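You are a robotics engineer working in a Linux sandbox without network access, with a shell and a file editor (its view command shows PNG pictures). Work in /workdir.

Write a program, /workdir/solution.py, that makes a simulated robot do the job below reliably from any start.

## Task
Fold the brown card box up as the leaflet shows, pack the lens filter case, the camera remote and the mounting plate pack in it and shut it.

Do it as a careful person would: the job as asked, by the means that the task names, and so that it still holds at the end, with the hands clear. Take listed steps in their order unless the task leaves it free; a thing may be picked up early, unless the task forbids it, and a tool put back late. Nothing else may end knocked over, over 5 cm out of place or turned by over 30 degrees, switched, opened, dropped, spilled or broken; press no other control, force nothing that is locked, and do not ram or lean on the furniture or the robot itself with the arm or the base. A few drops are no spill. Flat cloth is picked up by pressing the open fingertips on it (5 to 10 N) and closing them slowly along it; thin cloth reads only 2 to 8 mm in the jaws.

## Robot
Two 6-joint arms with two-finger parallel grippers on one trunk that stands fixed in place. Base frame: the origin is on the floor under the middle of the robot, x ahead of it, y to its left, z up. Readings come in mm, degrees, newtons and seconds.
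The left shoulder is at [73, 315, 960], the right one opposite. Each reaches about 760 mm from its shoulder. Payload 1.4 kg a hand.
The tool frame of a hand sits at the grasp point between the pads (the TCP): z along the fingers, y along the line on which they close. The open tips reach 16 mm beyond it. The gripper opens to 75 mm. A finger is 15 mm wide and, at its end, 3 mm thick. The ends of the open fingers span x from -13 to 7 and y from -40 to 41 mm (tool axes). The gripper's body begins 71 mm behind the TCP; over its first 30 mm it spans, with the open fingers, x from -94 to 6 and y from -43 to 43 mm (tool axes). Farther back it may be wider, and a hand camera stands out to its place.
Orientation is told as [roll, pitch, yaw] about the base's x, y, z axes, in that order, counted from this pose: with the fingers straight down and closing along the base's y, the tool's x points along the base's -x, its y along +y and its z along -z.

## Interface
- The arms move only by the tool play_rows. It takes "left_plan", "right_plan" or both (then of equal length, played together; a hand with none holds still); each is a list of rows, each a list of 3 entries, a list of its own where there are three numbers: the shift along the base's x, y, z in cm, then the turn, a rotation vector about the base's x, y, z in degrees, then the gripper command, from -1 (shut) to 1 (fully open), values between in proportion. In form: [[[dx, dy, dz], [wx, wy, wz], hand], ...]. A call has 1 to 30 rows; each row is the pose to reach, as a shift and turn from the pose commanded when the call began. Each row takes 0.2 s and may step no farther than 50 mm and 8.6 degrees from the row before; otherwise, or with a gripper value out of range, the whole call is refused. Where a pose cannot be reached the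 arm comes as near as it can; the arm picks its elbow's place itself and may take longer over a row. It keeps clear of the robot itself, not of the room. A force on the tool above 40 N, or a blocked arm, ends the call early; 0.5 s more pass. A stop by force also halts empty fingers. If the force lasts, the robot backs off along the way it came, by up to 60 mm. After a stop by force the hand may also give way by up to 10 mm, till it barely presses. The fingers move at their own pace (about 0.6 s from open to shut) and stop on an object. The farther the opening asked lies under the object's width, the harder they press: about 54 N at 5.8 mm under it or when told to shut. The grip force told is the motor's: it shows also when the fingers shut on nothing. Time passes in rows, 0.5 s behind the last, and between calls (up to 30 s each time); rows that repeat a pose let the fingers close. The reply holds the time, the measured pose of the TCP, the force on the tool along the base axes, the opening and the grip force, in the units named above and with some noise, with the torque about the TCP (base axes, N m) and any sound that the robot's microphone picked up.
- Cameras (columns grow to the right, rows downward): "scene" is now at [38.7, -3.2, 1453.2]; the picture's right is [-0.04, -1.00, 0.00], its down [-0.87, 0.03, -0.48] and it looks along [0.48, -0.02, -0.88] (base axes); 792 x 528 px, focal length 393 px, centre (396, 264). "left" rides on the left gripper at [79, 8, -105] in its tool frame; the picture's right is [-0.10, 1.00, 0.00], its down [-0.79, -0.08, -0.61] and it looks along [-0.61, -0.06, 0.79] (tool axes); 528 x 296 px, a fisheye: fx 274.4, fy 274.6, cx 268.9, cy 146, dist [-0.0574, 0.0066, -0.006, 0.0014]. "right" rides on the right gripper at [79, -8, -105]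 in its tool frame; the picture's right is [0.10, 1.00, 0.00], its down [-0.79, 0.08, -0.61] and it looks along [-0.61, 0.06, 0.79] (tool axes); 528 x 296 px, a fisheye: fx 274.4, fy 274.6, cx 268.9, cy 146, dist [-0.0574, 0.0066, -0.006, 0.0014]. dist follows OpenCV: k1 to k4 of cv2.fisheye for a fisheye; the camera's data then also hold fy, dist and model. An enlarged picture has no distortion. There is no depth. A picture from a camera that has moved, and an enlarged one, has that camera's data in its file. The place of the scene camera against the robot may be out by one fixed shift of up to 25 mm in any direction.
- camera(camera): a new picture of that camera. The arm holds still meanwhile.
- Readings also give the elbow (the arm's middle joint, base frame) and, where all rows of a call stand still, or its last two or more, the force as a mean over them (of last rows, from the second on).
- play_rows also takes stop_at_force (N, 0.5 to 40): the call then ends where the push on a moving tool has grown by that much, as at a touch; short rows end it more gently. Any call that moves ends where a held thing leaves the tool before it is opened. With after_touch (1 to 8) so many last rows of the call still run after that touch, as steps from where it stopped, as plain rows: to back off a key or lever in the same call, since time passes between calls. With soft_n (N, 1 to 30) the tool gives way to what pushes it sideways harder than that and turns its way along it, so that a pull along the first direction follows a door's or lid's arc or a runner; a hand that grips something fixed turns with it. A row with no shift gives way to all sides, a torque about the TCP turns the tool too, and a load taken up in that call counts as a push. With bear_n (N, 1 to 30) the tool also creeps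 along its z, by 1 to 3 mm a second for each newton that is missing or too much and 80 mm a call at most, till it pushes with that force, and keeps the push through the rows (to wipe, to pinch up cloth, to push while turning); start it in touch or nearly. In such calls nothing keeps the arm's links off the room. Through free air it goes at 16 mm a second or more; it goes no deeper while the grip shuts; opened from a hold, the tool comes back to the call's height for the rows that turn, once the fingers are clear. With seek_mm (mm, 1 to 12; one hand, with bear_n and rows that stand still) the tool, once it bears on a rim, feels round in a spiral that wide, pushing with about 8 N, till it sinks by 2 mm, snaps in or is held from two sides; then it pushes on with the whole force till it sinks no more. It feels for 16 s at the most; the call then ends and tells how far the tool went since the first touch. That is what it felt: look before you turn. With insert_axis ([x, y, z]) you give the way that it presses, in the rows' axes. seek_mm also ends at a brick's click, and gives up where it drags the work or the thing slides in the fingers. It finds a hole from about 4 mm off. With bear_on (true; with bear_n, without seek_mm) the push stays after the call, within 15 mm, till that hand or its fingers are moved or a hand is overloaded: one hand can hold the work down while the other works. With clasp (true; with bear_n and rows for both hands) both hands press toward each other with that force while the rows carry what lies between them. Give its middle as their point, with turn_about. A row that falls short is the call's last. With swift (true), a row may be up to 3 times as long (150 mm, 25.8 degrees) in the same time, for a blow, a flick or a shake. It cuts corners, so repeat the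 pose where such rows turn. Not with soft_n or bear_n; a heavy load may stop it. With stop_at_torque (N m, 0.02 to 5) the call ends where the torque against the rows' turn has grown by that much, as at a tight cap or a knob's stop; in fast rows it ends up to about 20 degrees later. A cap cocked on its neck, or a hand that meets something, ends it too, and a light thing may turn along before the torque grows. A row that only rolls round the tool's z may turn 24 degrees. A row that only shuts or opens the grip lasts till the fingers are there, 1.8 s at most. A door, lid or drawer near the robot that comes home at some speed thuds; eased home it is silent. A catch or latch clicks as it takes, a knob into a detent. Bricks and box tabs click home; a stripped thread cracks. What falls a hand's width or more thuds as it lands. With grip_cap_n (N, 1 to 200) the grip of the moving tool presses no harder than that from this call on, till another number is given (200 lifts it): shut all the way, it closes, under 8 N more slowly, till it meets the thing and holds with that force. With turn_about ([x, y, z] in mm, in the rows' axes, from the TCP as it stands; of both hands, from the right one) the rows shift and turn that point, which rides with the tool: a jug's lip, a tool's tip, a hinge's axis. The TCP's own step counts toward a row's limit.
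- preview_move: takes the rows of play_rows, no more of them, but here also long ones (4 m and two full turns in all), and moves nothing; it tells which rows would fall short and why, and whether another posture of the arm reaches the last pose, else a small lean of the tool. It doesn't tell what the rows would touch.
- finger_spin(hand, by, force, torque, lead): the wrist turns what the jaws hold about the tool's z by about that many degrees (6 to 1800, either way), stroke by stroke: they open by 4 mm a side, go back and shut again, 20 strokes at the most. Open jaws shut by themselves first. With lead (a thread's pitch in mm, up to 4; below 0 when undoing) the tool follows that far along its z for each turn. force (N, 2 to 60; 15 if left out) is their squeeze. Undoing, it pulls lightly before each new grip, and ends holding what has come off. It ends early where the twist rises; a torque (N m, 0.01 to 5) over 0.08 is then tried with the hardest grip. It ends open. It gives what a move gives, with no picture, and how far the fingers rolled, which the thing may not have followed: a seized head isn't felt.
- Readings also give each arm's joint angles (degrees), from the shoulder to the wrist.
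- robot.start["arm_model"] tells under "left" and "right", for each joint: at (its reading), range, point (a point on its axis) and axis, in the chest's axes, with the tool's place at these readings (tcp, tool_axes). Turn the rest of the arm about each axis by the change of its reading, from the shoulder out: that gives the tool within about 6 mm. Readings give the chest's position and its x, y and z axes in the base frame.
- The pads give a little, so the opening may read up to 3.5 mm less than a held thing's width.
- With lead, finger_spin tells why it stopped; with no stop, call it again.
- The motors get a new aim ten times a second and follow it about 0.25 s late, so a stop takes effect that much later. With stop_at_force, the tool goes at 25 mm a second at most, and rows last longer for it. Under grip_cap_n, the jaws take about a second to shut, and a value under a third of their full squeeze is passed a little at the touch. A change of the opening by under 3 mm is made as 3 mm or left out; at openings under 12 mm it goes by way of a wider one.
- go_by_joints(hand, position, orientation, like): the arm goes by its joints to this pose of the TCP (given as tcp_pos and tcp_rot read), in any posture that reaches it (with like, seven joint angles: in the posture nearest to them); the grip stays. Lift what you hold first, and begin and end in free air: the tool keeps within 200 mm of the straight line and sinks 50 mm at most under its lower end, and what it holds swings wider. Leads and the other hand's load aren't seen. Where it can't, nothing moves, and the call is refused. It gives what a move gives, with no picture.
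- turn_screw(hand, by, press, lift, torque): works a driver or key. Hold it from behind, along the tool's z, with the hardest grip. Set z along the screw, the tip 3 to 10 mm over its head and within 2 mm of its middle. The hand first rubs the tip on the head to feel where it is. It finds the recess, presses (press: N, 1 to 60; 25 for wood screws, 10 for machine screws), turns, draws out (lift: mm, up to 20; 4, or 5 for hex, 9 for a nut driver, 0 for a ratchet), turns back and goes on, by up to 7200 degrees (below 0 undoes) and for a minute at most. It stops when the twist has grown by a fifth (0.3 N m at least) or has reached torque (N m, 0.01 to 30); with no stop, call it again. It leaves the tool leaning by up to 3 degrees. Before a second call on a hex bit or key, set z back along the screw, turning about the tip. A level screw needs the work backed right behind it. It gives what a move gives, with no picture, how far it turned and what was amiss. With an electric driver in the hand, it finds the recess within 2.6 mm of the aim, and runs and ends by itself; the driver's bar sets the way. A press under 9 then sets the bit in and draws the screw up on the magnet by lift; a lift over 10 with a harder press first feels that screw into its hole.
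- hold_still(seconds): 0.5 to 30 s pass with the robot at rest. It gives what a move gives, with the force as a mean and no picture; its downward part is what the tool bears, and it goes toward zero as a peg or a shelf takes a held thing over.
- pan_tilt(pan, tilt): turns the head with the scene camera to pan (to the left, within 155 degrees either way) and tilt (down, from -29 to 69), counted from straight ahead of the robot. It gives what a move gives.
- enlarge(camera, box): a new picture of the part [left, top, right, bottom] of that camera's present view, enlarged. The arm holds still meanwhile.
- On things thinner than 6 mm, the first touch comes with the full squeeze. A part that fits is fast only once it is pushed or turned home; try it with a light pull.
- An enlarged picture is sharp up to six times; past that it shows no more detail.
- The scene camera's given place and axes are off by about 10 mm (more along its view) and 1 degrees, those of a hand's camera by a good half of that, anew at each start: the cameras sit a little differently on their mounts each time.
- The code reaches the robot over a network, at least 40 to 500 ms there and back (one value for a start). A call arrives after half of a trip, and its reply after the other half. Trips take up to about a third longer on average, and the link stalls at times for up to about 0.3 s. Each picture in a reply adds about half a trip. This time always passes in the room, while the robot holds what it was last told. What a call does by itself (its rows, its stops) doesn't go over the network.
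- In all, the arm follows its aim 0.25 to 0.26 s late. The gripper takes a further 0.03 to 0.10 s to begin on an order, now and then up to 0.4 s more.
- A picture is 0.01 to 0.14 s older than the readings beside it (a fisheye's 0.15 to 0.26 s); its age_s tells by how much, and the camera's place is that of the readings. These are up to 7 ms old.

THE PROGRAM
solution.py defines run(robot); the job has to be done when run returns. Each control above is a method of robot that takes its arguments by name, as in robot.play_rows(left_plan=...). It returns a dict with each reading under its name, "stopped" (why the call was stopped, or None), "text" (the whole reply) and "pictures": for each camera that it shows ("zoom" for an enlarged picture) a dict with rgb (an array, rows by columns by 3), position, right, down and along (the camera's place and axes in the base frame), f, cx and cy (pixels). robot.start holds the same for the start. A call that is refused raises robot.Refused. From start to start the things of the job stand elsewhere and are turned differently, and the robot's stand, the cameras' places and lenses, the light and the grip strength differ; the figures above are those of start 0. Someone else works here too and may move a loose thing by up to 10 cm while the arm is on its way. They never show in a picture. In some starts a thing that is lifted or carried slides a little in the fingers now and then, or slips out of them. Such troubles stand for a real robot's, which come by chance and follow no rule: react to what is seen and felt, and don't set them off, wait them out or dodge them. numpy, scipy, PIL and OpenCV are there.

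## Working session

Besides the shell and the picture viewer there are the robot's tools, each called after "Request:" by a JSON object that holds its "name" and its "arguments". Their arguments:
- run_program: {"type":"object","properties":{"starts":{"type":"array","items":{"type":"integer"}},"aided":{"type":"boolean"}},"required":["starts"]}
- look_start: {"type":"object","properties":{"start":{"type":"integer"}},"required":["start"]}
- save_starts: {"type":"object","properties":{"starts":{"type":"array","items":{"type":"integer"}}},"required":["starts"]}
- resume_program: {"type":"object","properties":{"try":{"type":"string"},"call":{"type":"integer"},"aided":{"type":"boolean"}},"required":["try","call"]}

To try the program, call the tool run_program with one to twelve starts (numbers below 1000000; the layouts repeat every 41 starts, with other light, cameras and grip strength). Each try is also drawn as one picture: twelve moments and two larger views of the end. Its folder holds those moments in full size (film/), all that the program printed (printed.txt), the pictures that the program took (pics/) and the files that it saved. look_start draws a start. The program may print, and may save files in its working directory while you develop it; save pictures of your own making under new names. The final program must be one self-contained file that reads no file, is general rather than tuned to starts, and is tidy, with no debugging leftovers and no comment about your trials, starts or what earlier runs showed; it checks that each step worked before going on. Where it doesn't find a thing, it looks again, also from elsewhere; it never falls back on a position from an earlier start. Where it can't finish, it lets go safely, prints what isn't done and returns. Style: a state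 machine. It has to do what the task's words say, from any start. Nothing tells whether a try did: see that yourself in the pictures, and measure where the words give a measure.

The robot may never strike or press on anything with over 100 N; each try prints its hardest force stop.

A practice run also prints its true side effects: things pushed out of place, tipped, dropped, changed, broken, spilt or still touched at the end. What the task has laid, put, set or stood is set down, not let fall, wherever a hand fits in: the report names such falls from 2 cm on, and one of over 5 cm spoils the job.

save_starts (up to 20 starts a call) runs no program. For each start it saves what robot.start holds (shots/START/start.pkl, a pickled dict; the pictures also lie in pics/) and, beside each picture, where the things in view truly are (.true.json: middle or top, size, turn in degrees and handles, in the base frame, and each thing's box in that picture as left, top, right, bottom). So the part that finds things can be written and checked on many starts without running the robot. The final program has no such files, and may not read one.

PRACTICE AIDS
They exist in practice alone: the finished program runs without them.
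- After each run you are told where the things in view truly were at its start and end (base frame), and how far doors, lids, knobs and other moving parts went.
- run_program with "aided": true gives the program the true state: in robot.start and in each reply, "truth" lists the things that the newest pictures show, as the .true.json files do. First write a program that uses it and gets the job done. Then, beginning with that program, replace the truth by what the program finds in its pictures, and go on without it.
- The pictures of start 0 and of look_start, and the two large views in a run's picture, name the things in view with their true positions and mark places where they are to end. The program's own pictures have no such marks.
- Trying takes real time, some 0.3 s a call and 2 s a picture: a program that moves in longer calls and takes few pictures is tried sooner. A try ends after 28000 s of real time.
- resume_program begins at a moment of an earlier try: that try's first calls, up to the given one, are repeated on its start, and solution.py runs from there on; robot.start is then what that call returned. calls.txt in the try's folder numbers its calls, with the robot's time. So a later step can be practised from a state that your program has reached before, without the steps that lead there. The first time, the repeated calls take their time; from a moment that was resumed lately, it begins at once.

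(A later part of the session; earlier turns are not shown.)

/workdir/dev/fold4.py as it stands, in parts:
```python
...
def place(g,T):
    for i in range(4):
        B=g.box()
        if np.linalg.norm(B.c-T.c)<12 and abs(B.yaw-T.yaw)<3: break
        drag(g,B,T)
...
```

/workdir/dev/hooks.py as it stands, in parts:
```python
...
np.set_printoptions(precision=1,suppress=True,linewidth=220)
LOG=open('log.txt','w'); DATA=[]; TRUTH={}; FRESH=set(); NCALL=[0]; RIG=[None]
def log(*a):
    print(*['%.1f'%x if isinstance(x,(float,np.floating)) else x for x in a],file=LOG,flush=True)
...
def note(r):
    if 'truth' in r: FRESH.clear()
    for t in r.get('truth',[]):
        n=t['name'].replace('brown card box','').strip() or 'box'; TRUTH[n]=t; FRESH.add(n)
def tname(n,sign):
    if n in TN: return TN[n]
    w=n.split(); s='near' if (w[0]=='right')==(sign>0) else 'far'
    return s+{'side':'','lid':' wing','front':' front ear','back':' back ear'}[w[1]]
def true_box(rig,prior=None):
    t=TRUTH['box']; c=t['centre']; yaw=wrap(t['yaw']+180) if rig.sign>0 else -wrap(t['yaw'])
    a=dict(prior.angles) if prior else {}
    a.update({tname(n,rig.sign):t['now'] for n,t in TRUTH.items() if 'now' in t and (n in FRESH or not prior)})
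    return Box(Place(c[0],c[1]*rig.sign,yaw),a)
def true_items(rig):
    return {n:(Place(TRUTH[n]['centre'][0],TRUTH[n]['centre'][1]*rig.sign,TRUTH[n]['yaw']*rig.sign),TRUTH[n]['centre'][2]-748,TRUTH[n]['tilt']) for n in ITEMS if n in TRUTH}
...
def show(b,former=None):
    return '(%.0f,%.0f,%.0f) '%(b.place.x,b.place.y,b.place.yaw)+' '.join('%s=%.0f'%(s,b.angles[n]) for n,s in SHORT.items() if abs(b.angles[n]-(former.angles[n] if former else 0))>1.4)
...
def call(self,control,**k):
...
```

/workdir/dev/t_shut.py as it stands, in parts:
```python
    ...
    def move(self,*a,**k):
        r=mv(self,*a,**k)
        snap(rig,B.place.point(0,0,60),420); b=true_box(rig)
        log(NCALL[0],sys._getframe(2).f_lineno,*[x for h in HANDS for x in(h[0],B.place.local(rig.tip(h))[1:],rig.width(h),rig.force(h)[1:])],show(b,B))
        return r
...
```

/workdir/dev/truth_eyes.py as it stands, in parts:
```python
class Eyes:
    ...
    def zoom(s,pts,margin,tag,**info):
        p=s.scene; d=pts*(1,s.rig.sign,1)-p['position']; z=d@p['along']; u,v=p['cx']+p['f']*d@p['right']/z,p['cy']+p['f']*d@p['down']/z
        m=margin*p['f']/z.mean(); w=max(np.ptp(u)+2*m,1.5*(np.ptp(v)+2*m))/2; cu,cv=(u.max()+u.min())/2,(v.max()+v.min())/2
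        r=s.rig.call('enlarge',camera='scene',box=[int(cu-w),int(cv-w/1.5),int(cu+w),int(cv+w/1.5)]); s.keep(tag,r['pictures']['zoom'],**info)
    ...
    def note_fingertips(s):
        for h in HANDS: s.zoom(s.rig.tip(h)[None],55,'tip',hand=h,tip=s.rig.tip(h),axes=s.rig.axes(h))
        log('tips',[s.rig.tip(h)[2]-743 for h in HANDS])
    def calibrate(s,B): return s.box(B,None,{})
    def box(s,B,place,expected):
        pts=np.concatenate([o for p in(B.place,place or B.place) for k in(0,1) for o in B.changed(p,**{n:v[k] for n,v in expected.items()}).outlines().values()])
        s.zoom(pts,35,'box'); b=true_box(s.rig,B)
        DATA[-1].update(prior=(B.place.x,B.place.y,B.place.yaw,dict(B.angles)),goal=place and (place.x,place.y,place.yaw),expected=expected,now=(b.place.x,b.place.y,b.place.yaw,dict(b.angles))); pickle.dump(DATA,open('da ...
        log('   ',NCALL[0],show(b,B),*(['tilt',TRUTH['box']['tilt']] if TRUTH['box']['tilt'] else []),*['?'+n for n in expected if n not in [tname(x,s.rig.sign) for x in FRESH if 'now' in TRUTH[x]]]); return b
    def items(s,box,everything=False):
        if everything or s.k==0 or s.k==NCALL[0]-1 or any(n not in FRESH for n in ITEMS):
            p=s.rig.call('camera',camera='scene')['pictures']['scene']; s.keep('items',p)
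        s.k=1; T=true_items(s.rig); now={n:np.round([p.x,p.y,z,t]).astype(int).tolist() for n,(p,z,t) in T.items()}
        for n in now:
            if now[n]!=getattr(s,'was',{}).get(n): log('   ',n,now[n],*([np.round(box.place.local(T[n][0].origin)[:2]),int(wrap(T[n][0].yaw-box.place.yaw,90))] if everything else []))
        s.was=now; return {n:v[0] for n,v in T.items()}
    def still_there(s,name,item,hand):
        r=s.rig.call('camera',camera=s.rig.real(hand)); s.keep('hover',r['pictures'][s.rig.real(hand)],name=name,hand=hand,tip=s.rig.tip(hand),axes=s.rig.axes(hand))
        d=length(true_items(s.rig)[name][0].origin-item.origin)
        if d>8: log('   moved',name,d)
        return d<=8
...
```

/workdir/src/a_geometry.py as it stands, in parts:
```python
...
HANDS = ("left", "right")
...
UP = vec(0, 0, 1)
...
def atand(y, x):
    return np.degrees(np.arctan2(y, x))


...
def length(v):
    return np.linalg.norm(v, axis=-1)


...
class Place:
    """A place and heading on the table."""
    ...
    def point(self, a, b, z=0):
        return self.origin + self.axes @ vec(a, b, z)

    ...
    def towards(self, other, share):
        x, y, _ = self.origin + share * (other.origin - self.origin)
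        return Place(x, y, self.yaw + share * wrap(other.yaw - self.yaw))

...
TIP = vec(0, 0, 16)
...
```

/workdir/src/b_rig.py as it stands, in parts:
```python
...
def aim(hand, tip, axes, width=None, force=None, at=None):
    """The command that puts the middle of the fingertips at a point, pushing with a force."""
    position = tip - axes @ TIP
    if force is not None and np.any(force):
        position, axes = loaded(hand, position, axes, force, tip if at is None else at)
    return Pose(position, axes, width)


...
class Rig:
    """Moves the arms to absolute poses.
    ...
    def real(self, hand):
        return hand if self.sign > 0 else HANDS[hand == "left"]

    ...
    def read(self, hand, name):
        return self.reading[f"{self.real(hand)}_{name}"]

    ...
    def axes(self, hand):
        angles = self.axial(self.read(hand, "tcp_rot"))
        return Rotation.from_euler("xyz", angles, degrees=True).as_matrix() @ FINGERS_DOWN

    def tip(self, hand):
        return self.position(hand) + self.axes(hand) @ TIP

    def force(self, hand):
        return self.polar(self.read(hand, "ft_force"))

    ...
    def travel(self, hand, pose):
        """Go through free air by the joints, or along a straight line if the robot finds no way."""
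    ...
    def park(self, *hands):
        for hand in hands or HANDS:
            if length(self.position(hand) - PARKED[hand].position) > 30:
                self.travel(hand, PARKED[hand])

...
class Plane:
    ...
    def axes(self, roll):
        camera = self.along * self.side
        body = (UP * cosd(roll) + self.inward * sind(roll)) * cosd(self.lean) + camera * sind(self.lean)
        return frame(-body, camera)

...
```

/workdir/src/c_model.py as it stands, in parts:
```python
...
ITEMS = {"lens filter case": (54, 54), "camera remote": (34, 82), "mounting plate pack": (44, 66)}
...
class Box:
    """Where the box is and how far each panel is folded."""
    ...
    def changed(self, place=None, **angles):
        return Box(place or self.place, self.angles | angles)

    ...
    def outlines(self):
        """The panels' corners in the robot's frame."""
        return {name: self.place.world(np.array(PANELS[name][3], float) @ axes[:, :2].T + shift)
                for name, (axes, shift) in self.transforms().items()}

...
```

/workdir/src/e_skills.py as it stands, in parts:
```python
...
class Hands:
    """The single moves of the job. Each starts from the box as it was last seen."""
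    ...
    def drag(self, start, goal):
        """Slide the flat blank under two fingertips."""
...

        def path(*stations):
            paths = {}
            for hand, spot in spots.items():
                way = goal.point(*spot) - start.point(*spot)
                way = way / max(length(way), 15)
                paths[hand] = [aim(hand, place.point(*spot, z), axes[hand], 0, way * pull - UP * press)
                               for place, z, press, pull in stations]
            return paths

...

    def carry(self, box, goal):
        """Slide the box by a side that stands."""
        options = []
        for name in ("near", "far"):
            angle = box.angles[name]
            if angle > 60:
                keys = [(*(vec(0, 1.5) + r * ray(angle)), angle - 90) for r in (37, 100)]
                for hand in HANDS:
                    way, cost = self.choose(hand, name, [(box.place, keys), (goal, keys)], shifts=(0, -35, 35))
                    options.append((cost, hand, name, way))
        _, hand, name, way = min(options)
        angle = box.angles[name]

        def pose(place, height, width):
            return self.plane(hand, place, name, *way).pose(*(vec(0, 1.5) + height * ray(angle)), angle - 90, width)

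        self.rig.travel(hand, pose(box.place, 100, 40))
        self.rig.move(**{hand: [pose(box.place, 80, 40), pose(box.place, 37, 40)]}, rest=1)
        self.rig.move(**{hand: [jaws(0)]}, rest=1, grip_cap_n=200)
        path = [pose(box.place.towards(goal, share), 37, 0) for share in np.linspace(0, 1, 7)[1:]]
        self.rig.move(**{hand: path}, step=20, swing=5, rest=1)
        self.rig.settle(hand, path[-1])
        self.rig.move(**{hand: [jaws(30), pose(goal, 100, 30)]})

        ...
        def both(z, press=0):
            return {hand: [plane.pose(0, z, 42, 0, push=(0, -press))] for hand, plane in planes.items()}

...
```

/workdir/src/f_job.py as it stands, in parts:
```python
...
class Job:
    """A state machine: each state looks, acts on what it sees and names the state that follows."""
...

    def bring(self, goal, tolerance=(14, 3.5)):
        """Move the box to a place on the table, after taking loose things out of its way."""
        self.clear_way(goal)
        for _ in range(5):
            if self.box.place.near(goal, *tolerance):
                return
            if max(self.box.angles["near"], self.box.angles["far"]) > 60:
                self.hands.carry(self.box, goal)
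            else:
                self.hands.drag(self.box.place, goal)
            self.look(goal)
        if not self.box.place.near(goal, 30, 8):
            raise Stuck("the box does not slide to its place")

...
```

```bash
cd /workdir; python - <<'E'
import re
p='dev/truth_eyes.py'; s=open(p).read()
s=s.replace("""        s.zoom(pts,35,'box'); b=true_box(s.rig,B)
""","""        s.zoom(pts,35,'box'); b=true_box(s.rig,B); seen=lambda:{tname(x,s.rig.sign) for x in FRESH if 'now' in TRUTH[x]}; got=seen()
        for n in expected:
            if n not in got:
                c=np.concatenate([b.changed(**{n:v}).outlines()[n].mean(0)[None] for v in expected[n]]); p=s.scene; d=c*(1,s.rig.sign,1)-p['position']; z=d@p['along']
                u,v=(p['cx']+p['f']*d@p['right']/z).mean(),(p['cy']+p['f']*d@p['down']/z).mean()
                s.rig.call('enlarge',camera='scene',box=[int(u-36),int(v-24),int(u+36),int(v+24)]); b=true_box(s.rig,b); got|=seen()
""")
s=s.replace("if n not in [tname(x,s.rig.sign) for x in FRESH if 'now' in TRUTH[x]]]); return b","if n not in got]); return b")
s=s.replace("if everything or s.k==0 or s.k==NCALL[0]-1 or any(n not in FRESH for n in ITEMS):","if everything or s.k==0 or getattr(s,'stale',0):")
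s=s.replace("s.k=1; T=true_items","s.k=1; s.stale=0; T=true_items")
s=s.replace("        r=s.rig.call('camera',camera=s.rig.real(hand));","        s.stale=1; r=s.rig.call('camera',camera=s.rig.real(hand));")
s=s.replace("log('tips',[s.rig.tip(h)[2]-743 for h in HANDS])","log('tips',*[s.rig.tip(h)[2]-743 for h in HANDS])")
s+='''
_rake=Hands.rake
def rake(self,*a): JOB[0].eyes.stale=1; return _rake(self,*a)
Hands.rake=rake
JOB=[None]; _ji=Job.__init__
def ji(self,r): _ji(self,r); JOB[0]=self
Job.__init__=ji
'''
open(p,'w').write(s)
E
cat > dev/t_drag.py <<'E'
def run(robot):
    rig=Rig(robot); H=Hands(rig); note(robot.start)
    _m=rig.move
    def mv(**k):
        r=_m(**k)
        log('  mv',*[x for h in HANDS for x in (h,rig.tip(h),'cmd',rig.command[h].position+rig.command[h].axes@TIP,'F',rig.force(h))]); return r
    rig.move=mv
    def look():
        rig.park(); rig.call('camera',camera='scene'); b=true_box(rig); log(show(b)); return b
    b=look()
    H.drag(b.place,Place(395,140,10)); b=look()
E
cat tools/mk; tools/mk dev/t_drag.py; grep -n "^5[3-6] \|^ *5[3-6]" runs/068_start5/calls.txt | cut -c1-120
```

```text
#!/bin/bash
# mk files... : source parts + hooks + experiment
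cd /workdir; cat src/[a-z]_*.py dev/hooks.py "$@" > solution.py; python3 -m py_compile solution.py
53:53 62.0 s go_by_joints
54:54 63.6 s go_by_joints
55:55 63.7 s enlarge
56:56 65.1 s go_by_joints
```

Request:
{"name": "resume_program", "arguments": {"try": "068_start5", "call": 55, "aided": true}}

```text
start 5: the program ran to its end; ended at 77 s after 11 calls; force stops 0; side effects: none; picture: runs/069_start5/film.png
truly, at the start (base frame, mm): brown card box middle [410.0, 126.0, 741.0], turned 149.0 degrees; lens filter case middle [436.0, 457.0, 748.0], turned -75.0 degrees; brown card box inside top [409.0, 124.0, 743.0], turned 149.0 degrees; camera remote middle [343.0, 431.0, 748.0], turned -5.0 degrees; mounting plate pack middle [397.0, -493.0, 748.0], turned 132.0 degrees; brown card box lid middle [289.0, -78.0, 741.0], turned to 0.0 degrees (shut 90.0, open 0.0); brown card box right lid wing middle [193.0, -26.0, 741.0], turned to 0.0 degrees (shut 90.0, open 0.0); brown card box back wall middle [348.0, 21.0, 741.0], turned to -0.0 degrees (shut 90.0, open 0.0); brown card box right back ear middle [246.0, 86.0, 741.0], turned to 0.0 degrees (shut 90.0, open 0.0); brown card box left lid wing middle [382.0, -138.0, 741.0], turned to 0.0 degrees (shut 90.0, open 0.0); brown card box lid flap middle [233.0, -174.0, 741.0], turned to 0.0 degrees (shut 90.0, open 0.0); brown card box left back ear middle [454.0, -37.0, 741.0], turned to 0.0 degrees (shut 90.0, open 0.0); brown card box right side middle [306.0, 188.0, 741.0], turned to 0.0 degrees (shut 90.0, open 0.0); brown card box right front ear middle [366.0, 289.0, 741.0], turned to -0.0 degrees (shut 90.0, open 0.0); brown card box left side middle [514.0, 64.0, 741.0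], turned to -0.0 degrees (shut 90.0, open 0.0); brown card box front wall middle [472.0, 230.0, 741.0], turned to -0.0 degrees (shut 90.0, open 0.0)
truly, at the end (base frame, mm): brown card box middle [400.0, 140.0, 742.0], turned -177.0 degrees; lens filter case middle [436.0, 457.0, 748.0], turned -75.0 degrees; brown card box inside top [401.0, 138.0, 743.0], turned -177.0 degrees; camera remote middle [343.0, 431.0, 748.0], turned -5.0 degrees; mounting plate pack middle [397.0, -493.0, 748.0], turned 132.0 degrees; brown card box inner wall middle [391.0, 326.0, 742.0], turned to 0.0 degrees (shut 90.0, open 0.0); brown card box right front ear middle [274.0, 251.0, 742.0], turned to 0.1 degrees (shut 90.0, open 0.0); brown card box wall top middle [393.0, 294.0, 742.0], turned to 0.3 degrees (shut 90.0, open 0.0); brown card box front wall middle [394.0, 261.0, 742.0], turned to -0.0 degrees (shut 90.0, open 0.0); brown card box lid flap middle [418.0, -208.0, 742.0], turned to 0.5 degrees (shut 90.0, open 0.0); brown card box left front ear middle [515.0, 263.0, 742.0], turned to 0.1 degrees (shut 90.0, open 0.0); brown card box right side middle [279.0, 134.0, 742.0], turned to 0.1 degrees (shut 90.0, open 0.0)
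truly, parts that move: brown card box lid turns from 90 (shut) to 0 (open) degrees: 0 at the start, 0 to 0 on the way, 0 at the end; brown card box right lid wing turns from 90 (shut) to 0 (open) degrees: 0 at the start, 0 to 0.3 on the way, 0.3 at the end; brown card box back wall turns from 90 (shut) to 0 (open) degrees: -0 at the start, -0 to -0 on the way, 0 at the end; brown card box right back ear turns from 90 (shut) to 0 (open) degrees: 0 at the start, 0 to 0 on the way, 0 at the end; brown card box left lid wing turns from 90 (shut) to 0 (open) degrees: 0 at the start, 0 to 0.3 on the way, 0.3 at the end; brown card box lid flap turns from 90 (shut) to 0 (open) degrees: 0 at the start, 0 to 0.5 on the way, 0.5 at the end; brown card box left back ear turns from 90 (shut) to 0 (open) degrees: 0 at the start, 0 to 0 on the way, 0 at the end; brown card box right side turns from 90 (shut) to 0 (open) degrees: 0 at the start, 0 to 0.1 on the way, 0.1 at the end
```

```bash
cd /workdir; tools/L
```

```text
runs/069_start5
(400,139,2) 
  mv left [379.5 248.8 756.8] cmd [376.2 248.2 754. ] F [-0.4 -0.4  0.3] right [387.1 -60.9 756.7] cmd [387.  -61.6 754. ] F [-0.1  0.4  0.3]
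  mv left [372.  249.8 744. ] cmd [364.9 251.5 731.1] F [-0.7 -0.1 10. ] right [380.4 -65.7 742.6] cmd [373.6 -72.6 725.5] F [-1.8 -1.5  8.4]
  mv left [370.2 248.4 744.4] cmd [349.  247.1 734.7] F [1.5 0.9 7.5] right [388.6 -66.7 743.2] cmd [400.8 -67.6 729.3] F [-4.7 -1.8  7.7]
  mv left [355.3 246.4 752.3] cmd [356.2 244.9 754. ] F [ 0.9  0.4 -0.2] right [405.3 -60.6 750.3] cmd [410.  -60.4 754. ] F [ 1.7  1.3 -0.9]
  mv left [354.3 246.5 817.4] cmd [356.2 244.9 820. ] F [-1.5  0.8 -0.1] right [408.2 -59.7 815.5] cmd [410.  -60.4 820. ] F [-0.2 -0.4 -1.4]
1 drag (400,139,2) (395,140,10)
(400,140,3) 
```

```bash
cd /workdir; python - <<'E'
p='src/e_skills.py'; s=open(p).read()
a=s.index("        def path(*stations):"); b=s.index("    def carry(self")
s=s[:a]+'''        def both(tips, press=0, pulls=dict.fromkeys(HANDS, 0)):
            return {hand: [aim(hand, tip, axes[hand], 0, pulls[hand] - UP * press) for tip in tips[hand]]
                    for hand in HANDS}

        def over(places, z):
            return {hand: [place.point(*spots[hand], z) for place in places] for hand in HANDS}

        for hand, poses in both(over([start], 60)).items():
            self.rig.travel(hand, poses[0])
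        self.rig.move(**both(over([start], 14)), rest=1, grip_cap_n=200)
        self.rig.move(**both(over([start], 1), 5), step=10)
        ways = {hand: goal.point(*spot) - start.point(*spot) for hand, spot in spots.items()}
        ends = {hand: self.rig.tip(hand) + ways[hand] for hand in HANDS}
        pulls = {hand: 3 * way / max(length(way), 15) for hand, way in ways.items()}
        places = [start.towards(goal, share) for share in (0.25, 0.5, 0.75, 1)]
        for _ in range(5):
            self.rig.move(**both(over(places, 1), 5, pulls), step=15, rest=1)
            short = {hand: (ends[hand] - self.rig.tip(hand)) * (1, 1, 0) for hand in HANDS}
            if max(map(length, short.values())) < 5:
                break
            places = [goal]
            pulls = {hand: pulls[hand] + short[hand] / max(6, length(short[hand]) / 2) for hand in HANDS}
        tips = {hand: self.rig.tip(hand) for hand in HANDS}
        self.rig.move(**both({hand: [tips[hand]] for hand in HANDS}, 3))
        self.rig.move(**both({hand: [tips[hand] + UP * z for z in (10, 20, 80)] for hand in HANDS}))

'''+s[b:]
open(p,'w').write(s)
E
tools/mk dev/t_drag.py
```

```text
(no output)
```

Request:
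{"name": "resume_program", "arguments": {"try": "068_start5", "call": 55, "aided": true}}

```text
start 5: the program ran to its end; ended at 81 s after 15 calls; force stops 0; side effects: none; picture: runs/070_start5/film.png
truly, at the start (base frame, mm): brown card box middle [410.0, 126.0, 741.0], turned 149.0 degrees; lens filter case middle [436.0, 457.0, 748.0], turned -75.0 degrees; brown card box inside top [409.0, 124.0, 743.0], turned 149.0 degrees; camera remote middle [343.0, 431.0, 748.0], turned -5.0 degrees; mounting plate pack middle [397.0, -493.0, 748.0], turned 132.0 degrees; brown card box lid middle [289.0, -78.0, 741.0], turned to 0.0 degrees (shut 90.0, open 0.0); brown card box right lid wing middle [193.0, -26.0, 741.0], turned to 0.0 degrees (shut 90.0, open 0.0); brown card box back wall middle [348.0, 21.0, 741.0], turned to -0.0 degrees (shut 90.0, open 0.0); brown card box right back ear middle [246.0, 86.0, 741.0], turned to 0.0 degrees (shut 90.0, open 0.0); brown card box left lid wing middle [382.0, -138.0, 741.0], turned to 0.0 degrees (shut 90.0, open 0.0); brown card box lid flap middle [233.0, -174.0, 741.0], turned to 0.0 degrees (shut 90.0, open 0.0); brown card box left back ear middle [454.0, -37.0, 741.0], turned to 0.0 degrees (shut 90.0, open 0.0); brown card box right side middle [306.0, 188.0, 741.0], turned to 0.0 degrees (shut 90.0, open 0.0); brown card box right front ear middle [366.0, 289.0, 741.0], turned to -0.0 degrees (shut 90.0, open 0.0); brown card box left side middle [514.0, 64.0, 741.0], turned to -0.0 degrees (shut 90.0, open 0.0); brown card box front wall middle [472.0, 230.0, 741.0], turned to -0.0 degrees (shut 90.0, open 0.0)
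truly, at the end (base frame, mm): brown card box middle [396.0, 140.0, 742.0], turned -173.0 degrees; lens filter case middle [436.0, 457.0, 748.0], turned -75.0 degrees; brown card box inside top [396.0, 138.0, 743.0], turned -173.0 degrees; camera remote middle [343.0, 431.0, 748.0], turned -5.0 degrees; mounting plate pack middle [397.0, -493.0, 748.0], turned 132.0 degrees; brown card box inner wall middle [374.0, 325.0, 742.0], turned to 0.0 degrees (shut 90.0, open 0.0); brown card box wall top middle [378.0, 293.0, 742.0], turned to 0.3 degrees (shut 90.0, open 0.0); brown card box right front ear middle [262.0, 243.0, 742.0], turned to 0.1 degrees (shut 90.0, open 0.0); brown card box front wall middle [381.0, 260.0, 742.0], turned to 0.0 degrees (shut 90.0, open 0.0); brown card box left front ear middle [502.0, 271.0, 742.0], turned to 0.1 degrees (shut 90.0, open 0.0); brown card box lid flap middle [436.0, -206.0, 742.0], turned to 0.5 degrees (shut 90.0, open 0.0); brown card box right side middle [275.0, 126.0, 742.0], turned to 0.1 degrees (shut 90.0, open 0.0)
truly, parts that move: brown card box lid turns from 90 (shut) to 0 (open) degrees: 0 at the start, 0 to 0 on the way, 0 at the end; brown card box right lid wing turns from 90 (shut) to 0 (open) degrees: 0 at the start, 0 to 0.3 on the way, 0.3 at the end; brown card box back wall turns from 90 (shut) to 0 (open) degrees: -0 at the start, -0 to -0 on the way, -0 at the end; brown card box right back ear turns from 90 (shut) to 0 (open) degrees: 0 at the start, 0 to 0 on the way, 0 at the end; brown card box left lid wing turns from 90 (shut) to 0 (open) degrees: 0 at the start, 0 to 0.3 on the way, 0.3 at the end; brown card box lid flap turns from 90 (shut) to 0 (open) degrees: 0 at the start,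 0 to 0.5 on the way, 0.5 at the end; brown card box left back ear turns from 90 (shut) to 0 (open) degrees: 0 at the start, 0 to 0 on the way, 0 at the end; brown card box right side turns from 90 (shut) to 0 (open) degrees: 0 at the start, 0 to 0.1 on the way, 0.1 at the end
```

```bash
cd /workdir; tools/L
```

```text
runs/070_start5
(400,139,2) 
  mv left [379.4 249.  756.7] cmd [376.2 248.2 754. ] F [-0.5  0.1  0. ] right [387.  -60.3 756.7] cmd [387.  -61.6 754. ] F [ 0.  -0.1  0.5]
  mv left [372.8 250.  744.3] cmd [366.8 251.  733.5] F [-0.3 -0.2  8.1] right [381.6 -65.7 742.7] cmd [375.9 -70.8 728.8] F [-1.5 -0.7  5.1]
  mv left [363.7 247.6 744.4] cmd [317.4 247.2 731.6] F [3.4 1.  7.9] right [410.  -63.4 743.2] cmd [424.9 -63.6 734.7] F [-2.5 -0.6  4.5]
  mv left [359. 247. 744.] cmd [299.3 247.7 731.3] F [4.4 0.4 6.7] right [412.5 -62.6 742.9] cmd [416.7 -66.3 732.1] F [-1.5 -0.1  3.8]
  mv left [352.1 246.2 744.2] cmd [289.1 248.1 731.6] F [ 5.5 -0.3  7.1] right [411.9 -62.5 742.7] cmd [404.6 -70.7 728.6] F [-1.4  0.6  5.2]
  mv left [351.3 246.3 743.7] cmd [290.3 248.3 731.5] F [4.6 0.7 8. ] right [411.  -62.5 742.5] cmd [393.5 -75.  725.9] F [1.3 0.5 5.4]
  mv left [351.2 246.2 743.7] cmd [293.  248.4 731.4] F [3.8 0.4 9.1] right [410.4 -62.9 742.8] cmd [383.5 -79.2 723.8] F [2.  1.3 6.7]
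  mv left [354.8 248.  744.8] cmd [345.9 247.9 739.8] F [ 0.5 -0.1  5.4] right [411.7 -62.4 743.3] cmd [403.6 -68.2 734.7] F [1.6 2.8 3.3]
  mv left [349.1 247.9 820.5] cmd [351.2 246.2 823.7] F [ 0.4 -0.5 -1.7] right [407.7 -62.7 816.7] cmd [410.4 -62.9 822.8] F [-2.4 -1.4 -1.2]
1 drag (400,139,2) (395,140,10)
(396,140,7) 
```

```bash
cd /workdir; python - <<'E'
p='src/e_skills.py'; s=open(p).read()
s=s.replace("""        ends = {hand: self.rig.tip(hand) + ways[hand] for hand in HANDS}
        pulls = {hand: 3 * way / max(length(way), 15) for hand, way in ways.items()}
""","""        headings = {hand: way / max(length(way), 15) for hand, way in ways.items()}
        ends = {hand: self.rig.tip(hand) + ways[hand] + 8 * headings[hand] for hand in HANDS}
        pulls = {hand: 3.5 * headings[hand] for hand in HANDS}
""").replace("""        for _ in range(5):
            self.rig.move(**both(over(places""","""        for _ in range(4):
            self.rig.move(**both(over(places""").replace("short.values())) < 5:","short.values())) < 6:")
open(p,'w').write(s)
p='src/f_job.py'; s=open(p).read()
s=s.replace("tolerance=(14, 3.5)","tolerance=(15, 5)").replace("(20, 4)","(20, 6)").replace("goal, 30, 8","goal, 30, 10").replace("for _ in range(5):\n            if self.box.place.near","for _ in range(4):\n            if self.box.place.near")
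open(p,'w').write(s)
E
tools/mk dev/truth_eyes.py
```

```text
(no output)
```

Request:
{"name": "run_program", "arguments": {"starts": [0,5,6,8], "aided": true}}

```text
start 0: the program ran to its end; ended at 245 s after 186 calls; force stops 1, the hardest at 40 N; side effects: none; picture: runs/071_start0/film.png
truly, at the start (base frame, mm): brown card box middle [519.0, 156.0, 741.0], turned -172.0 degrees; lens filter case middle [445.0, 439.0, 748.0], turned -167.0 degrees; brown card box inside top [519.0, 154.0, 743.0], turned -172.0 degrees; camera remote middle [647.0, 448.0, 748.0], turned 176.0 degrees; mounting plate pack middle [424.0, -384.0, 748.0], turned 142.0 degrees; brown card box right back ear middle [416.0, 22.0, 741.0], turned to 0.0 degrees (shut 90.0, open 0.0); brown card box right side middle [399.0, 139.0, 741.0], turned to -0.0 degrees (shut 90.0, open 0.0); brown card box right lid wing middle [444.0, -98.0, 741.0], turned to 0.0 degrees (shut 90.0, open 0.0); brown card box back wall middle [536.0, 36.0, 741.0], turned to -0.0 degrees (shut 90.0, open 0.0); brown card box right front ear middle [382.0, 255.0, 741.0], turned to -0.0 degrees (shut 90.0, open 0.0); brown card box lid middle [552.0, -79.0, 741.0], turned to 0.0 degrees (shut 90.0, open 0.0); brown card box lid flap middle [568.0, -189.0, 741.0], turned to 0.0 degrees (shut 90.0, open 0.0); brown card box inner wall middle [492.0, 341.0, 741.0], turned to -0.0 degrees (shut 90.0, open 0.0); brown card box front wall middle [501.0, 276.0, 741.0], turned to -0.0 degrees (shut 90.0, open 0.0); brown card box wall top middle [497.0, 309.0, 741.0], turned to -0.0 degrees (shut 90.0, open 0.0); brown card box left back ear middle [655.0, 57.0, 741.0], turned to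 0.0 degrees (shut 90.0, open 0.0)
truly, at the end (base frame, mm): brown card box middle [536.0, 133.0, 742.0], turned -172.0 degrees; lens filter case middle [445.0, 439.0, 748.0], turned -167.0 degrees; brown card box inside top [536.0, 131.0, 743.0], turned -172.0 degrees; camera remote middle [647.0, 448.0, 748.0], turned 176.0 degrees; mounting plate pack middle [424.0, -384.0, 748.0], turned 142.0 degrees; brown card box right front ear middle [405.0, 233.0, 759.0], turned to -1.0 degrees (shut 90.0, open 0.0); brown card box inner wall middle [510.0, 317.0, 742.0], turned to -0.0 degrees (shut 90.0, open 0.0); brown card box wall top middle [514.0, 285.0, 742.0], turned to 0.0 degrees (shut 90.0, open 0.0); brown card box front wall middle [519.0, 253.0, 742.0], turned to 0.0 degrees (shut 90.0, open 0.0)
truly, parts that move: brown card box right back ear turns from 90 (shut) to 0 (open) degrees: 0 at the start, 0 to 0 on the way, -0 at the end; brown card box right side turns from 90 (shut) to 0 (open) degrees: -0 at the start, -0 to 77.9 on the way, 38.1 at the end; brown card box right lid wing turns from 90 (shut) to 0 (open) degrees: 0 at the start, 0 to 0.2 on the way, 0.2 at the end; brown card box back wall turns from 90 (shut) to 0 (open) degrees: -0 at the start, -0.1 to 0.1 on the way, -0 at the end; brown card box right front ear turns from 90 (shut) to 0 (open) degrees: -0 at the start, -6.7 to 0.1 on the way, -1 at the end; brown card box lid turns from 90 (shut) to 0 (open) degrees: 0 at the start, 0 to 0 on the way, 0 at the end; brown card box lid flap turns from 90 (shut) to 0 (open) degrees: 0 at the start, 0 to 0 on the way, 0 at the end; brown card box inner wall turns from 90 (shut) to 0 (open) degrees: -0 at the start, -0 to -0 on the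 way, -0 at the end
Stopped: the near panel does not stay up. Not done: fold the sides up; turn the ears in; roll the front wall in; fold the lid's wings and flap; raise the back wall; pack the things; shut the box.

start 5: the program ran to its end; ended at 355 s after 291 calls; force stops 0; side effects: none; picture: runs/071_start5/film.png
truly, at the start (base frame, mm): brown card box middle [410.0, 126.0, 741.0], turned 149.0 degrees; lens filter case middle [436.0, 457.0, 748.0], turned -75.0 degrees; brown card box inside top [409.0, 124.0, 743.0], turned 149.0 degrees; camera remote middle [343.0, 431.0, 748.0], turned -5.0 degrees; mounting plate pack middle [397.0, -493.0, 748.0], turned 132.0 degrees; brown card box lid middle [289.0, -78.0, 741.0], turned to 0.0 degrees (shut 90.0, open 0.0); brown card box right lid wing middle [193.0, -26.0, 741.0], turned to 0.0 degrees (shut 90.0, open 0.0); brown card box back wall middle [348.0, 21.0, 741.0], turned to -0.0 degrees (shut 90.0, open 0.0); brown card box right back ear middle [246.0, 86.0, 741.0], turned to 0.0 degrees (shut 90.0, open 0.0); brown card box left lid wing middle [382.0, -138.0, 741.0], turned to 0.0 degrees (shut 90.0, open 0.0); brown card box lid flap middle [233.0, -174.0, 741.0], turned to 0.0 degrees (shut 90.0, open 0.0); brown card box left back ear middle [454.0, -37.0, 741.0], turned to 0.0 degrees (shut 90.0, open 0.0); brown card box right side middle [306.0, 188.0, 741.0], turned to 0.0 degrees (shut 90.0, open 0.0); brown card box right front ear middle [366.0, 289.0, 741.0], turned to -0.0 degrees (shut 90.0, open 0.0); brown card box left side middle [514.0, 64.0, 741.0], turned to -0.0 degrees (shut 90.0, open 0.0); brown card box front wall middle [472.0, 230.0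, 741.0], turned to -0.0 degrees (shut 90.0, open 0.0)
truly, at the end (base frame, mm): brown card box middle [380.0, 145.0, 741.0], turned -171.0 degrees; lens filter case middle [436.0, 457.0, 748.0], turned -75.0 degrees; brown card box inside top [381.0, 143.0, 743.0], turned -171.0 degrees; camera remote middle [322.0, 452.0, 748.0], turned -5.0 degrees; mounting plate pack middle [397.0, -493.0, 748.0], turned 132.0 degrees; brown card box inner wall middle [350.0, 329.0, 742.0], turned to -0.0 degrees (shut 90.0, open 0.0); brown card box right front ear middle [264.0, 245.0, 770.0], turned to -0.9 degrees (shut 90.0, open 0.0); brown card box wall top middle [355.0, 297.0, 742.0], turned to 0.1 degrees (shut 90.0, open 0.0); brown card box front wall middle [361.0, 264.0, 742.0], turned to 0.0 degrees (shut 90.0, open 0.0); brown card box left front ear middle [474.0, 280.0, 760.0], turned to 0.2 degrees (shut 90.0, open 0.0); brown card box right side middle [283.0, 129.0, 770.0], turned to 76.7 degrees (shut 90.0, open 0.0); brown card box lid flap middle [438.0, -199.0, 742.0], turned to 0.3 degrees (shut 90.0, open 0.0)
truly, parts that move: brown card box lid turns from 90 (shut) to 0 (open) degrees: 0 at the start, 0 to 0 on the way, -0 at the end; brown card box right lid wing turns from 90 (shut) to 0 (open) degrees: 0 at the start, 0 to 0.2 on the way, 0.2 at the end; brown card box back wall turns from 90 (shut) to 0 (open) degrees: -0 at the start, -0.1 to 0.2 on the way, 0 at the end; brown card box right back ear turns from 90 (shut) to 0 (open) degrees: 0 at the start, -1 to 0.1 on the way, -0.9 at the end; brown card box left lid wing turns from 90 (shut) to 0 (open) degrees: 0 at the start, 0 to 0.3 on the way, 0.3 at the end; brown card box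 lid flap turns from 90 (shut) to 0 (open) degrees: 0 at the start, 0 to 0.4 on the way, 0.3 at the end; brown card box left back ear turns from 90 (shut) to 0 (open) degrees: 0 at the start, 0 to 0.1 on the way, 0.1 at the end; brown card box right side turns from 90 (shut) to 0 (open) degrees: 0 at the start, 0 to 135.1 on the way, 76.7 at the end
Stopped: the far panel does not stay up. Not done: fold the sides up; turn the ears in; roll the front wall in; fold the lid's wings and flap; raise the back wall; pack the things; shut the box.

start 6: the program ran to its end; ended at 332 s after 242 calls; force stops 0; side effects: none; picture: runs/071_start6/film.png
truly, at the start (base frame, mm): brown card box middle [336.0, 125.0, 741.0], turned 177.0 degrees; lens filter case middle [558.0, 462.0, 748.0], turned -160.0 degrees; brown card box inside top [336.0, 124.0, 743.0], turned 177.0 degrees; camera remote middle [575.0, 281.0, 748.0], turned -9.0 degrees; mounting plate pack middle [239.0, -440.0, 748.0], turned 27.0 degrees; brown card box back wall middle [330.0, 4.0, 741.0], turned to -0.0 degrees (shut 90.0, open 0.0); brown card box lid middle [324.0, -112.0, 741.0], turned to 0.0 degrees (shut 90.0, open 0.0); brown card box right lid wing middle [213.0, -110.0, 741.0], turned to 0.0 degrees (shut 90.0, open 0.0); brown card box right back ear middle [209.0, 14.0, 741.0], turned to 0.0 degrees (shut 90.0, open 0.0); brown card box wall top middle [344.0, 279.0, 741.0], turned to -0.0 degrees (shut 90.0, open 0.0); brown card box inner wall middle [345.0, 312.0, 741.0], turned to -0.0 degrees (shut 90.0, open 0.0); brown card box front wall middle [342.0, 246.0, 741.0], turned to -0.0 degrees (shut 90.0, open 0.0); brown card box right front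 ear middle [221.0, 249.0, 741.0], turned to -0.0 degrees (shut 90.0, open 0.0); brown card box left lid wing middle [433.0, -121.0, 741.0], turned to 0.0 degrees (shut 90.0, open 0.0); brown card box lid flap middle [318.0, -223.0, 741.0], turned to 0.0 degrees (shut 90.0, open 0.0); brown card box left back ear middle [451.0, 2.0, 741.0], turned to 0.0 degrees (shut 90.0, open 0.0)
truly, at the end (base frame, mm): brown card box middle [376.0, 143.0, 741.0], turned -173.0 degrees; lens filter case middle [558.0, 462.0, 748.0], turned -160.0 degrees; brown card box inside top [377.0, 141.0, 743.0], turned -173.0 degrees; camera remote middle [575.0, 281.0, 748.0], turned -9.0 degrees; mounting plate pack middle [239.0, -440.0, 748.0], turned 27.0 degrees; brown card box inner wall middle [352.0, 328.0, 742.0], turned to -0.0 degrees (shut 90.0, open 0.0); brown card box wall top middle [356.0, 296.0, 742.0], turned to 0.1 degrees (shut 90.0, open 0.0); brown card box right front ear middle [241.0, 244.0, 742.0], turned to 0.1 degrees (shut 90.0, open 0.0); brown card box front wall middle [361.0, 263.0, 742.0], turned to 0.0 degrees (shut 90.0, open 0.0); brown card box left front ear middle [478.0, 275.0, 756.0], turned to 0.0 degrees (shut 90.0, open 0.0); brown card box lid flap middle [422.0, -203.0, 742.0], turned to 0.1 degrees (shut 90.0, open 0.0); brown card box right side middle [256.0, 127.0, 742.0], turned to 0.0 degrees (shut 90.0, open 0.0); brown card box right lid wing middle [298.0, -110.0, 742.0], turned to 0.1 degrees (shut 90.0, open 0.0)
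truly, parts that move: brown card box back wall turns from 90 (shut) to 0 (open) degrees: -0 at the start, -0.1 to 0.2 on the way, -0 at the end; brown card box lid turns from 90 (shut) to 0 (open) degrees: 0 at the start, 0 to 0.1 on the way, 0 at the end; brown card box right lid wing turns from 90 (shut) to 0 (open) degrees: 0 at the start, 0 to 0.2 on the way, 0.1 at the end; brown card box right back ear turns from 90 (shut) to 0 (open) degrees: 0 at the start, 0 to 0.3 on the way, 0.3 at the end; brown card box wall top turns from 90 (shut) to 0 (open) degrees: -0 at the start, -0 to 0.2 on the way, 0.1 at the end; brown card box inner wall turns from 90 (shut) to 0 (open) degrees: -0 at the start, -0 to -0 on the way, -0 at the end; brown card box front wall turns from 90 (shut) to 0 (open) degrees: -0 at the start, -0 to 0.3 on the way, 0 at the end; brown card box right front ear turns from 90 (shut) to 0 (open) degrees: -0 at the start, -0 to 0.2 on the way, 0.1 at the end
Stopped: the far panel does not stay up. Not done: fold the sides up; turn the ears in; roll the front wall in; fold the lid's wings and flap; raise the back wall; pack the things; shut the box.

start 8: the program ran to its end; ended at 278 s after 199 calls; force stops 0; side effects: none; picture: runs/071_start8/film.png
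truly, at the start (base frame, mm): brown card box middle [361.0, -64.0, 741.0], turned 15.0 degrees; lens filter case middle [334.0, 415.0, 748.0], turned -42.0 degrees; brown card box inside top [361.0, -63.0, 743.0], turned 15.0 degrees; camera remote middle [454.0, 312.0, 748.0], turned 98.0 degrees; mounting plate pack middle [373.0, -547.0, 748.0], turned -151.0 degrees; brown card box lid middle [301.0, 165.0, 741.0], turned to 0.0 degrees (shut 90.0, open 0.0); brown card box right lid wing middle [406.0, 197.0, 741.0], turned to 0.0 degrees (shut 90.0, open 0.0); brown card box left side middle [244.0, -95.0, 741.0], turned to 0.0 degrees (shut 90.0, open 0.0); brown card box front wall middle [392.0, -182.0, 741.0], turned to -0.0 degrees (shut 90.0, open 0.0); brown card box lid flap middle [272.0, 273.0, 741.0], turned to 0.0 degrees (shut 90.0, open 0.0); brown card box left front ear middle [274.0, -209.0, 741.0], turned to -0.0 degrees (shut 90.0, open 0.0); brown card box back wall middle [330.0, 53.0, 741.0], turned to -0.0 degrees (shut 90.0, open 0.0); brown card box wall top middle [401.0, -213.0, 741.0], turned to -0.0 degrees (shut 90.0, open 0.0); brown card box right back ear middle [448.0, 80.0, 741.0], turned to 0.0 degrees (shut 90.0, open 0.0); brown card box left back ear middle [214.0, 19.0, 741.0], turned to 0.0 degrees (shut 90.0, open 0.0); brown card box left lid wing middle [193.0, 141.0, 741.0], turned to 0.0 degrees (shut 90.0, open 0.0)
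truly, at the end (base frame, mm): brown card box middle [375.0, -145.0, 741.0], turned -6.0 degrees; lens filter case middle [334.0, 415.0, 748.0], turned -42.0 degrees; brown card box inside top [375.0, -143.0, 743.0], turned -6.0 degrees; camera remote middle [440.0, 415.0, 748.0], turned 93.0 degrees; mounting plate pack middle [373.0, -547.0, 748.0], turned -151.0 degrees; brown card box inner wall middle [355.0, -330.0, 742.0], turned to 0.0 degrees (shut 90.0, open 0.0); brown card box wall top middle [359.0, -298.0, 742.0], turned to 0.3 degrees (shut 90.0, open 0.0); brown card box left front ear middle [242.0, -249.0, 742.0], turned to 0.1 degrees (shut 90.0, open 0.0); brown card box front wall middle [362.0, -265.0, 742.0], turned to 0.0 degrees (shut 90.0, open 0.0); brown card box right front ear middle [478.0, -274.0, 757.0], turned to 0.1 degrees (shut 90.0, open 0.0); brown card box lid flap middle [412.0, 202.0, 742.0], turned to 0.3 degrees (shut 90.0, open 0.0); brown card box left side middle [254.0, -132.0, 742.0], turned to 0.1 degrees (shut 90.0, open 0.0)
truly, parts that move: brown card box lid turns from 90 (shut) to 0 (open) degrees: 0 at the start, 0 to 0.1 on the way, 0 at the end; brown card box right lid wing turns from 90 (shut) to 0 (open) degrees: 0 at the start, 0 to 0.2 on the way, 0.2 at the end; brown card box left side turns from 90 (shut) to 0 (open) degrees: 0 at the start, 0 to 0.1 on the way, 0.1 at the end; brown card box front wall turns from 90 (shut) to 0 (open) degrees: -0 at the start, -0 to 0.1 on the way, 0 at the end; brown card box lid flap turns from 90 (shut) to 0 (open) degrees: 0 at the start, 0 to 0.4 on the way, 0.3 at the end; brown card box left front ear turns from 90 (shut) to 0 (open) degrees: -0 at the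 start, -0 to 0.2 on the way, 0.1 at the end; brown card box back wall turns from 90 (shut) to 0 (open) degrees: -0 at the start, -0.1 to -0 on the way, -0 at the end; brown card box wall top turns from 90 (shut) to 0 (open) degrees: -0 at the start, -0 to 0.6 on the way, 0.3 at the end
Stopped: the far panel does not stay up. Not done: fold the sides up; turn the ears in; roll the front wall in; fold the lid's wings and flap; raise the back wall; pack the things; shut the box.
```

```bash
cd /workdir; for s in 0 5 6 8; do echo "=== $s"; cat runs/071_start$s/log.txt | cut -c1-200 | head -90; cat runs/071_start$s/printed.txt | tail -2; done
```

```text
=== 0
survey (519,156,8)  edge 343.1
tips -3.8 1.5
tips -2.5 0.9
    24 (518,156,8) 
    lens filter case [445, 439, 0, 0]
    camera remote [647, 448, 0, 0]
    mounting plate pack [424, -384, 0, 0]
25 drag (518,156,8) (525,140,10)
    35 (527,144,10) 
35 pry near left 343.1 [55 -1 -30 c16]
    55 (527,145,10)  ?near
55 pry near left 343.1 [55 -1 -30 c16]
    72 (526,146,10)  ?near
72 pry near left 343.1 [55 -1 -30 c16]
    90 (527,143,10)  ?near
90 pry near left 343.1 [55 -1 -30 c16]
    106 (525,139,10)  ?near
106 pry near left 343.1 [55 -1 -30 c16]
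    124 (525,133,10)  ?near
124 pry near left 343.1 [55 -1 -30 c16]
    138 (522,130,11)  ?near
  ! 149 go pry stopped in row 2 (left hand): the held thing left the tool
138 pry near left 343.1 [28 -1 -30 c18]
    155 (523,128,11)  ?near
  ! 164 go pry stopped in row 2 (left hand): the held thing left the tool
  ! 166 go pry stopped in row 2 (left hand): the force on the tool passed its limit at 40 N (the readings are from after the stop)
155 pry near left 343.1 [28 -1 -30 c18]
    169 (534,134,7)  ?near
  ! 178 go pry stopped in row 2 (left hand): the held thing left the tool
169 pry near left 343.1 [28 -1 -30 c17]
    186 (536,133,8)  ?near
end 186
Stopped: the near panel does not stay up. Not done: fold the sides up; turn the ears in; roll the front wall in; fold the lid's wings and flap; raise the back wall; pack the things; shut the box.
=== 5
survey (410,126,-31)  edge 132.2
  ! 10 touch survey right hand out of reach, row 2 (row 2: the arm would meet the robot's body; short by 20.0 mm and 0.0 degrees)
  ! 11 touch survey right hand out of reach, row 1 (row 1: the arm would meet the robot's body; short by 6.0 mm and 0.0 degrees)
tips 12.2 33.9
tips 1.2 -0.5
    24 (410,126,-31) 
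    lens filter case [436, 457, 0, 0]
    camera remote [343, 431, 0, 0]
    mounting plate pack [397, -493, 0, 0]
25 drag (410,126,-31) (395,140,10)
    38 (387,132,-3) 
38 drag (387,132,-3) (395,140,10)
    51 (385,138,5) 
51 drag (385,138,5) (395,140,10)
    61 (391,140,7) 
61 pry near left 132.2 [0 1 10 c10]
    78 (393,140,7) n=10
78 pry near left 132.2 [0 1 10 c10]
    97 (396,140,7) n=18
97 fold_over near left (390,140,10) -> True [55 -1 -20 c15]
    108 (395,139,10) n=79
108 carry (370,140,10) [-35 -1 0 c12]
    116 (375,142,10) 
116 pry far left 132.2 [-55 -1 -10 c20]
    132 (375,143,10)  ?far
132 pry far left 132.2 [-55 -1 -10 c20]
    151 (372,143,11)  ?far
151 pry far left 132.2 [-55 -1 -10 c19]
    170 (370,143,11)  ?far
170 pry far left 132.2 [-55 -1 -10 c19]
    188 (371,146,11)  ?far
188 pry far left 132.2 [-55 -1 -10 c19]
    206 (374,148,11)  ?far
206 pry far left 132.2 [-55 -1 -10 c19]
    225 (372,149,11)  ?far
225 pry far left 132.2 [-55 -1 -10 c19]
    238 (376,151,10)  ?far
242 pick camera remote -> True
244 put camera remote 30 -> True
    253 (376,151,10) 
    camera remote [322, 452, 0, 0]
254 pry far left 132.2 [-55 -1 -10 c20]
    268 (378,153,10)  ?far
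268 carry (370,140,10) [-35 -1 10 c12]
    276 (376,142,10) 
276 pry far left 132.2 [-55 -1 -10 c20]
    291 (380,145,9)  ?far
end 291
Stopped: the far panel does not stay up. Not done: fold the sides up; turn the ears in; roll the front wall in; fold the lid's wings and flap; raise the back wall; pack the things; shut the box.
=== 6
survey (336,125,-3)  edge 169.9
tips 3.8 3.3
tips 4.1 3.7
    24 (336,125,-3) 
    lens filter case [558, 462, 0, 0]
    camera remote [575, 281, 0, 0]
    mounting plate pack [239, -440, 0, 0]
25 drag (336,125,-3) (370,140,10)
    38 (366,138,3) 
38 drag (366,138,3) (370,140,10)
    51 (363,137,4) 
51 drag (363,137,4) (370,140,10)
    64 (365,138,5) 
64 drag (365,138,5) (370,140,10)
    77 (366,138,6) 
77 pry far left 169.9 [-55 -1 -10 c20]
    96 (361,136,7)  ?far
96 pry far left 169.9 [-55 -1 -10 c19]
    115 (361,137,7)  ?far
115 pry far left 169.9 [-55 -1 -10 c19]
    135 (361,138,7)  ?far
135 pry far left 169.9 [-55 -1 -10 c19]
    150 (364,140,6)  ?far
150 pry far left 169.9 [-55 -1 -10 c20]
    164 (367,141,6)  ?far
164 pry far left 169.9 [-55 -1 -10 c20]
    181 (369,143,6)  ?far
181 pry far left 169.9 [-55 -1 -10 c20]
    197 (372,145,5)  ?far
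197 drag (372,145,5) (370,140,10)
    210 (369,139,9) 
210 pry far left 169.9 [-55 -1 -10 c19]
    226 (373,141,8)  ?far
226 pry far left 169.9 [-55 -1 -10 c20]
    242 (376,143,7)  ?far
end 242
Stopped: the far panel does not stay up. Not done: fold the sides up; turn the ears in; roll the front wall in; fold the lid's wings and flap; raise the back wall; pack the things; shut the box.
=== 8
survey (361,64,-15)  edge 144.7
  ! 10 touch survey left hand out of reach, row 2 (row 2: the arm would meet the robot's body; short by 17.0 mm and 0.0 degrees)
  ! 11 touch survey left hand out of reach, row 1 (row 1: the arm would meet the robot's body; short by 7.0 mm and 0.0 degrees)
tips 11.3 31.9
tips 4.9 7.7
    24 (361,64,-15) 
    lens filter case [334, -415, 0, 0]
    camera remote [454, -312, 0, 0]
    mounting plate pack [373, 547, 0, 0]
29 pick camera remote -> True
31 put camera remote 30 -> True
    39 (361,64,-15) 
    camera remote [440, -415, 0, 0]
40 drag (361,64,-15) (370,140,10)
    53 (370,122,1) 
53 drag (370,122,1) (370,140,10)
    66 (371,137,6) 
66 pry far left 144.7 [-55 -1 -10 c20]
    80 (370,137,7)  ?far
80 pry far left 144.7 [-55 -1 -10 c20]
    95 (366,136,7)  ?far
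95 pry far left 144.7 [-55 -1 -10 c20]
    114 (365,137,8)  ?far
114 pry far left 144.7 [-55 -1 -10 c19]
    129 (365,138,8)  ?far
129 pry far left 144.7 [-55 -1 -10 c19]
    145 (366,139,7)  ?far
145 pry far left 144.7 [-55 -1 -10 c19]
    157 (367,140,7)  ?far
157 pry far left 144.7 [-55 -1 -10 c20]
    170 (370,142,7)  ?far
170 pry far left 144.7 [-55 -1 -10 c20]
    186 (372,143,7)  ?far
186 pry far left 144.7 [-55 -1 -10 c20]
    199 (375,145,6)  ?far
end 199
Stopped: the far panel does not stay up. Not done: fold the sides up; turn the ears in; roll the front wall in; fold the lid's wings and flap; raise the back wall; pack the things; shut the box.
```

```bash
cd /workdir; python - <<'E'
p='dev/hooks.py'; s=open(p).read()
s=s.replace("""    return Box(Place(c[0],c[1]*rig.sign,yaw),a)
""","""    P=Place(c[0],c[1]*rig.sign,yaw); GOT.update(tname(n,rig.sign) for n in FRESH if 'now' in TRUTH[n]); direct={tname(n,rig.sign) for n in FRESH if 'now' in TRUTH[n]}
    for n in FRESH:
        if n.endswith('ear'):
            side=tname(n,rig.sign).split()[0]; v=np.array(TRUTH[n]['axis'])*(1,rig.sign,1)@P.axes; sg=-1 if side=='near' else 1
            ang=atand(v[2],sg*v[0]); ang=(ang+20)%180-20
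            if side not in direct: a[side]=float(ang); GOT.add(side)
    return Box(P,a)
""").replace("FRESH=set();","FRESH=set(); GOT=set();")
open(p,'w').write(s)
p='dev/truth_eyes.py'; s=open(p).read()
a=s.index("        s.zoom(pts,35,'box'); b=true_box"); b=s.index("        DATA[-1].update(prior")
s=s[:a]+"""        s.zoom(pts,35,'box'); GOT.clear(); b=true_box(s.rig,B); got=GOT
        for cam in('right','left'):
            if set(expected)-got: s.rig.call('camera',camera=s.rig.real(cam)); b=true_box(s.rig,b)
        for pan in(-62,62):
            if set(expected)-got:
                s.rig.call('pan_tilt',pan=pan*s.rig.sign,tilt=40); s.rig.call('camera',camera='scene'); b=true_box(s.rig,b); s.rig.call('pan_tilt',pan=0,tilt=55)
        DATA[-1]['got']=set(got)
"""+s[b:]
open(p,'w').write(s)
E
tools/mk dev/truth_eyes.py
```

```text
(no output)
```

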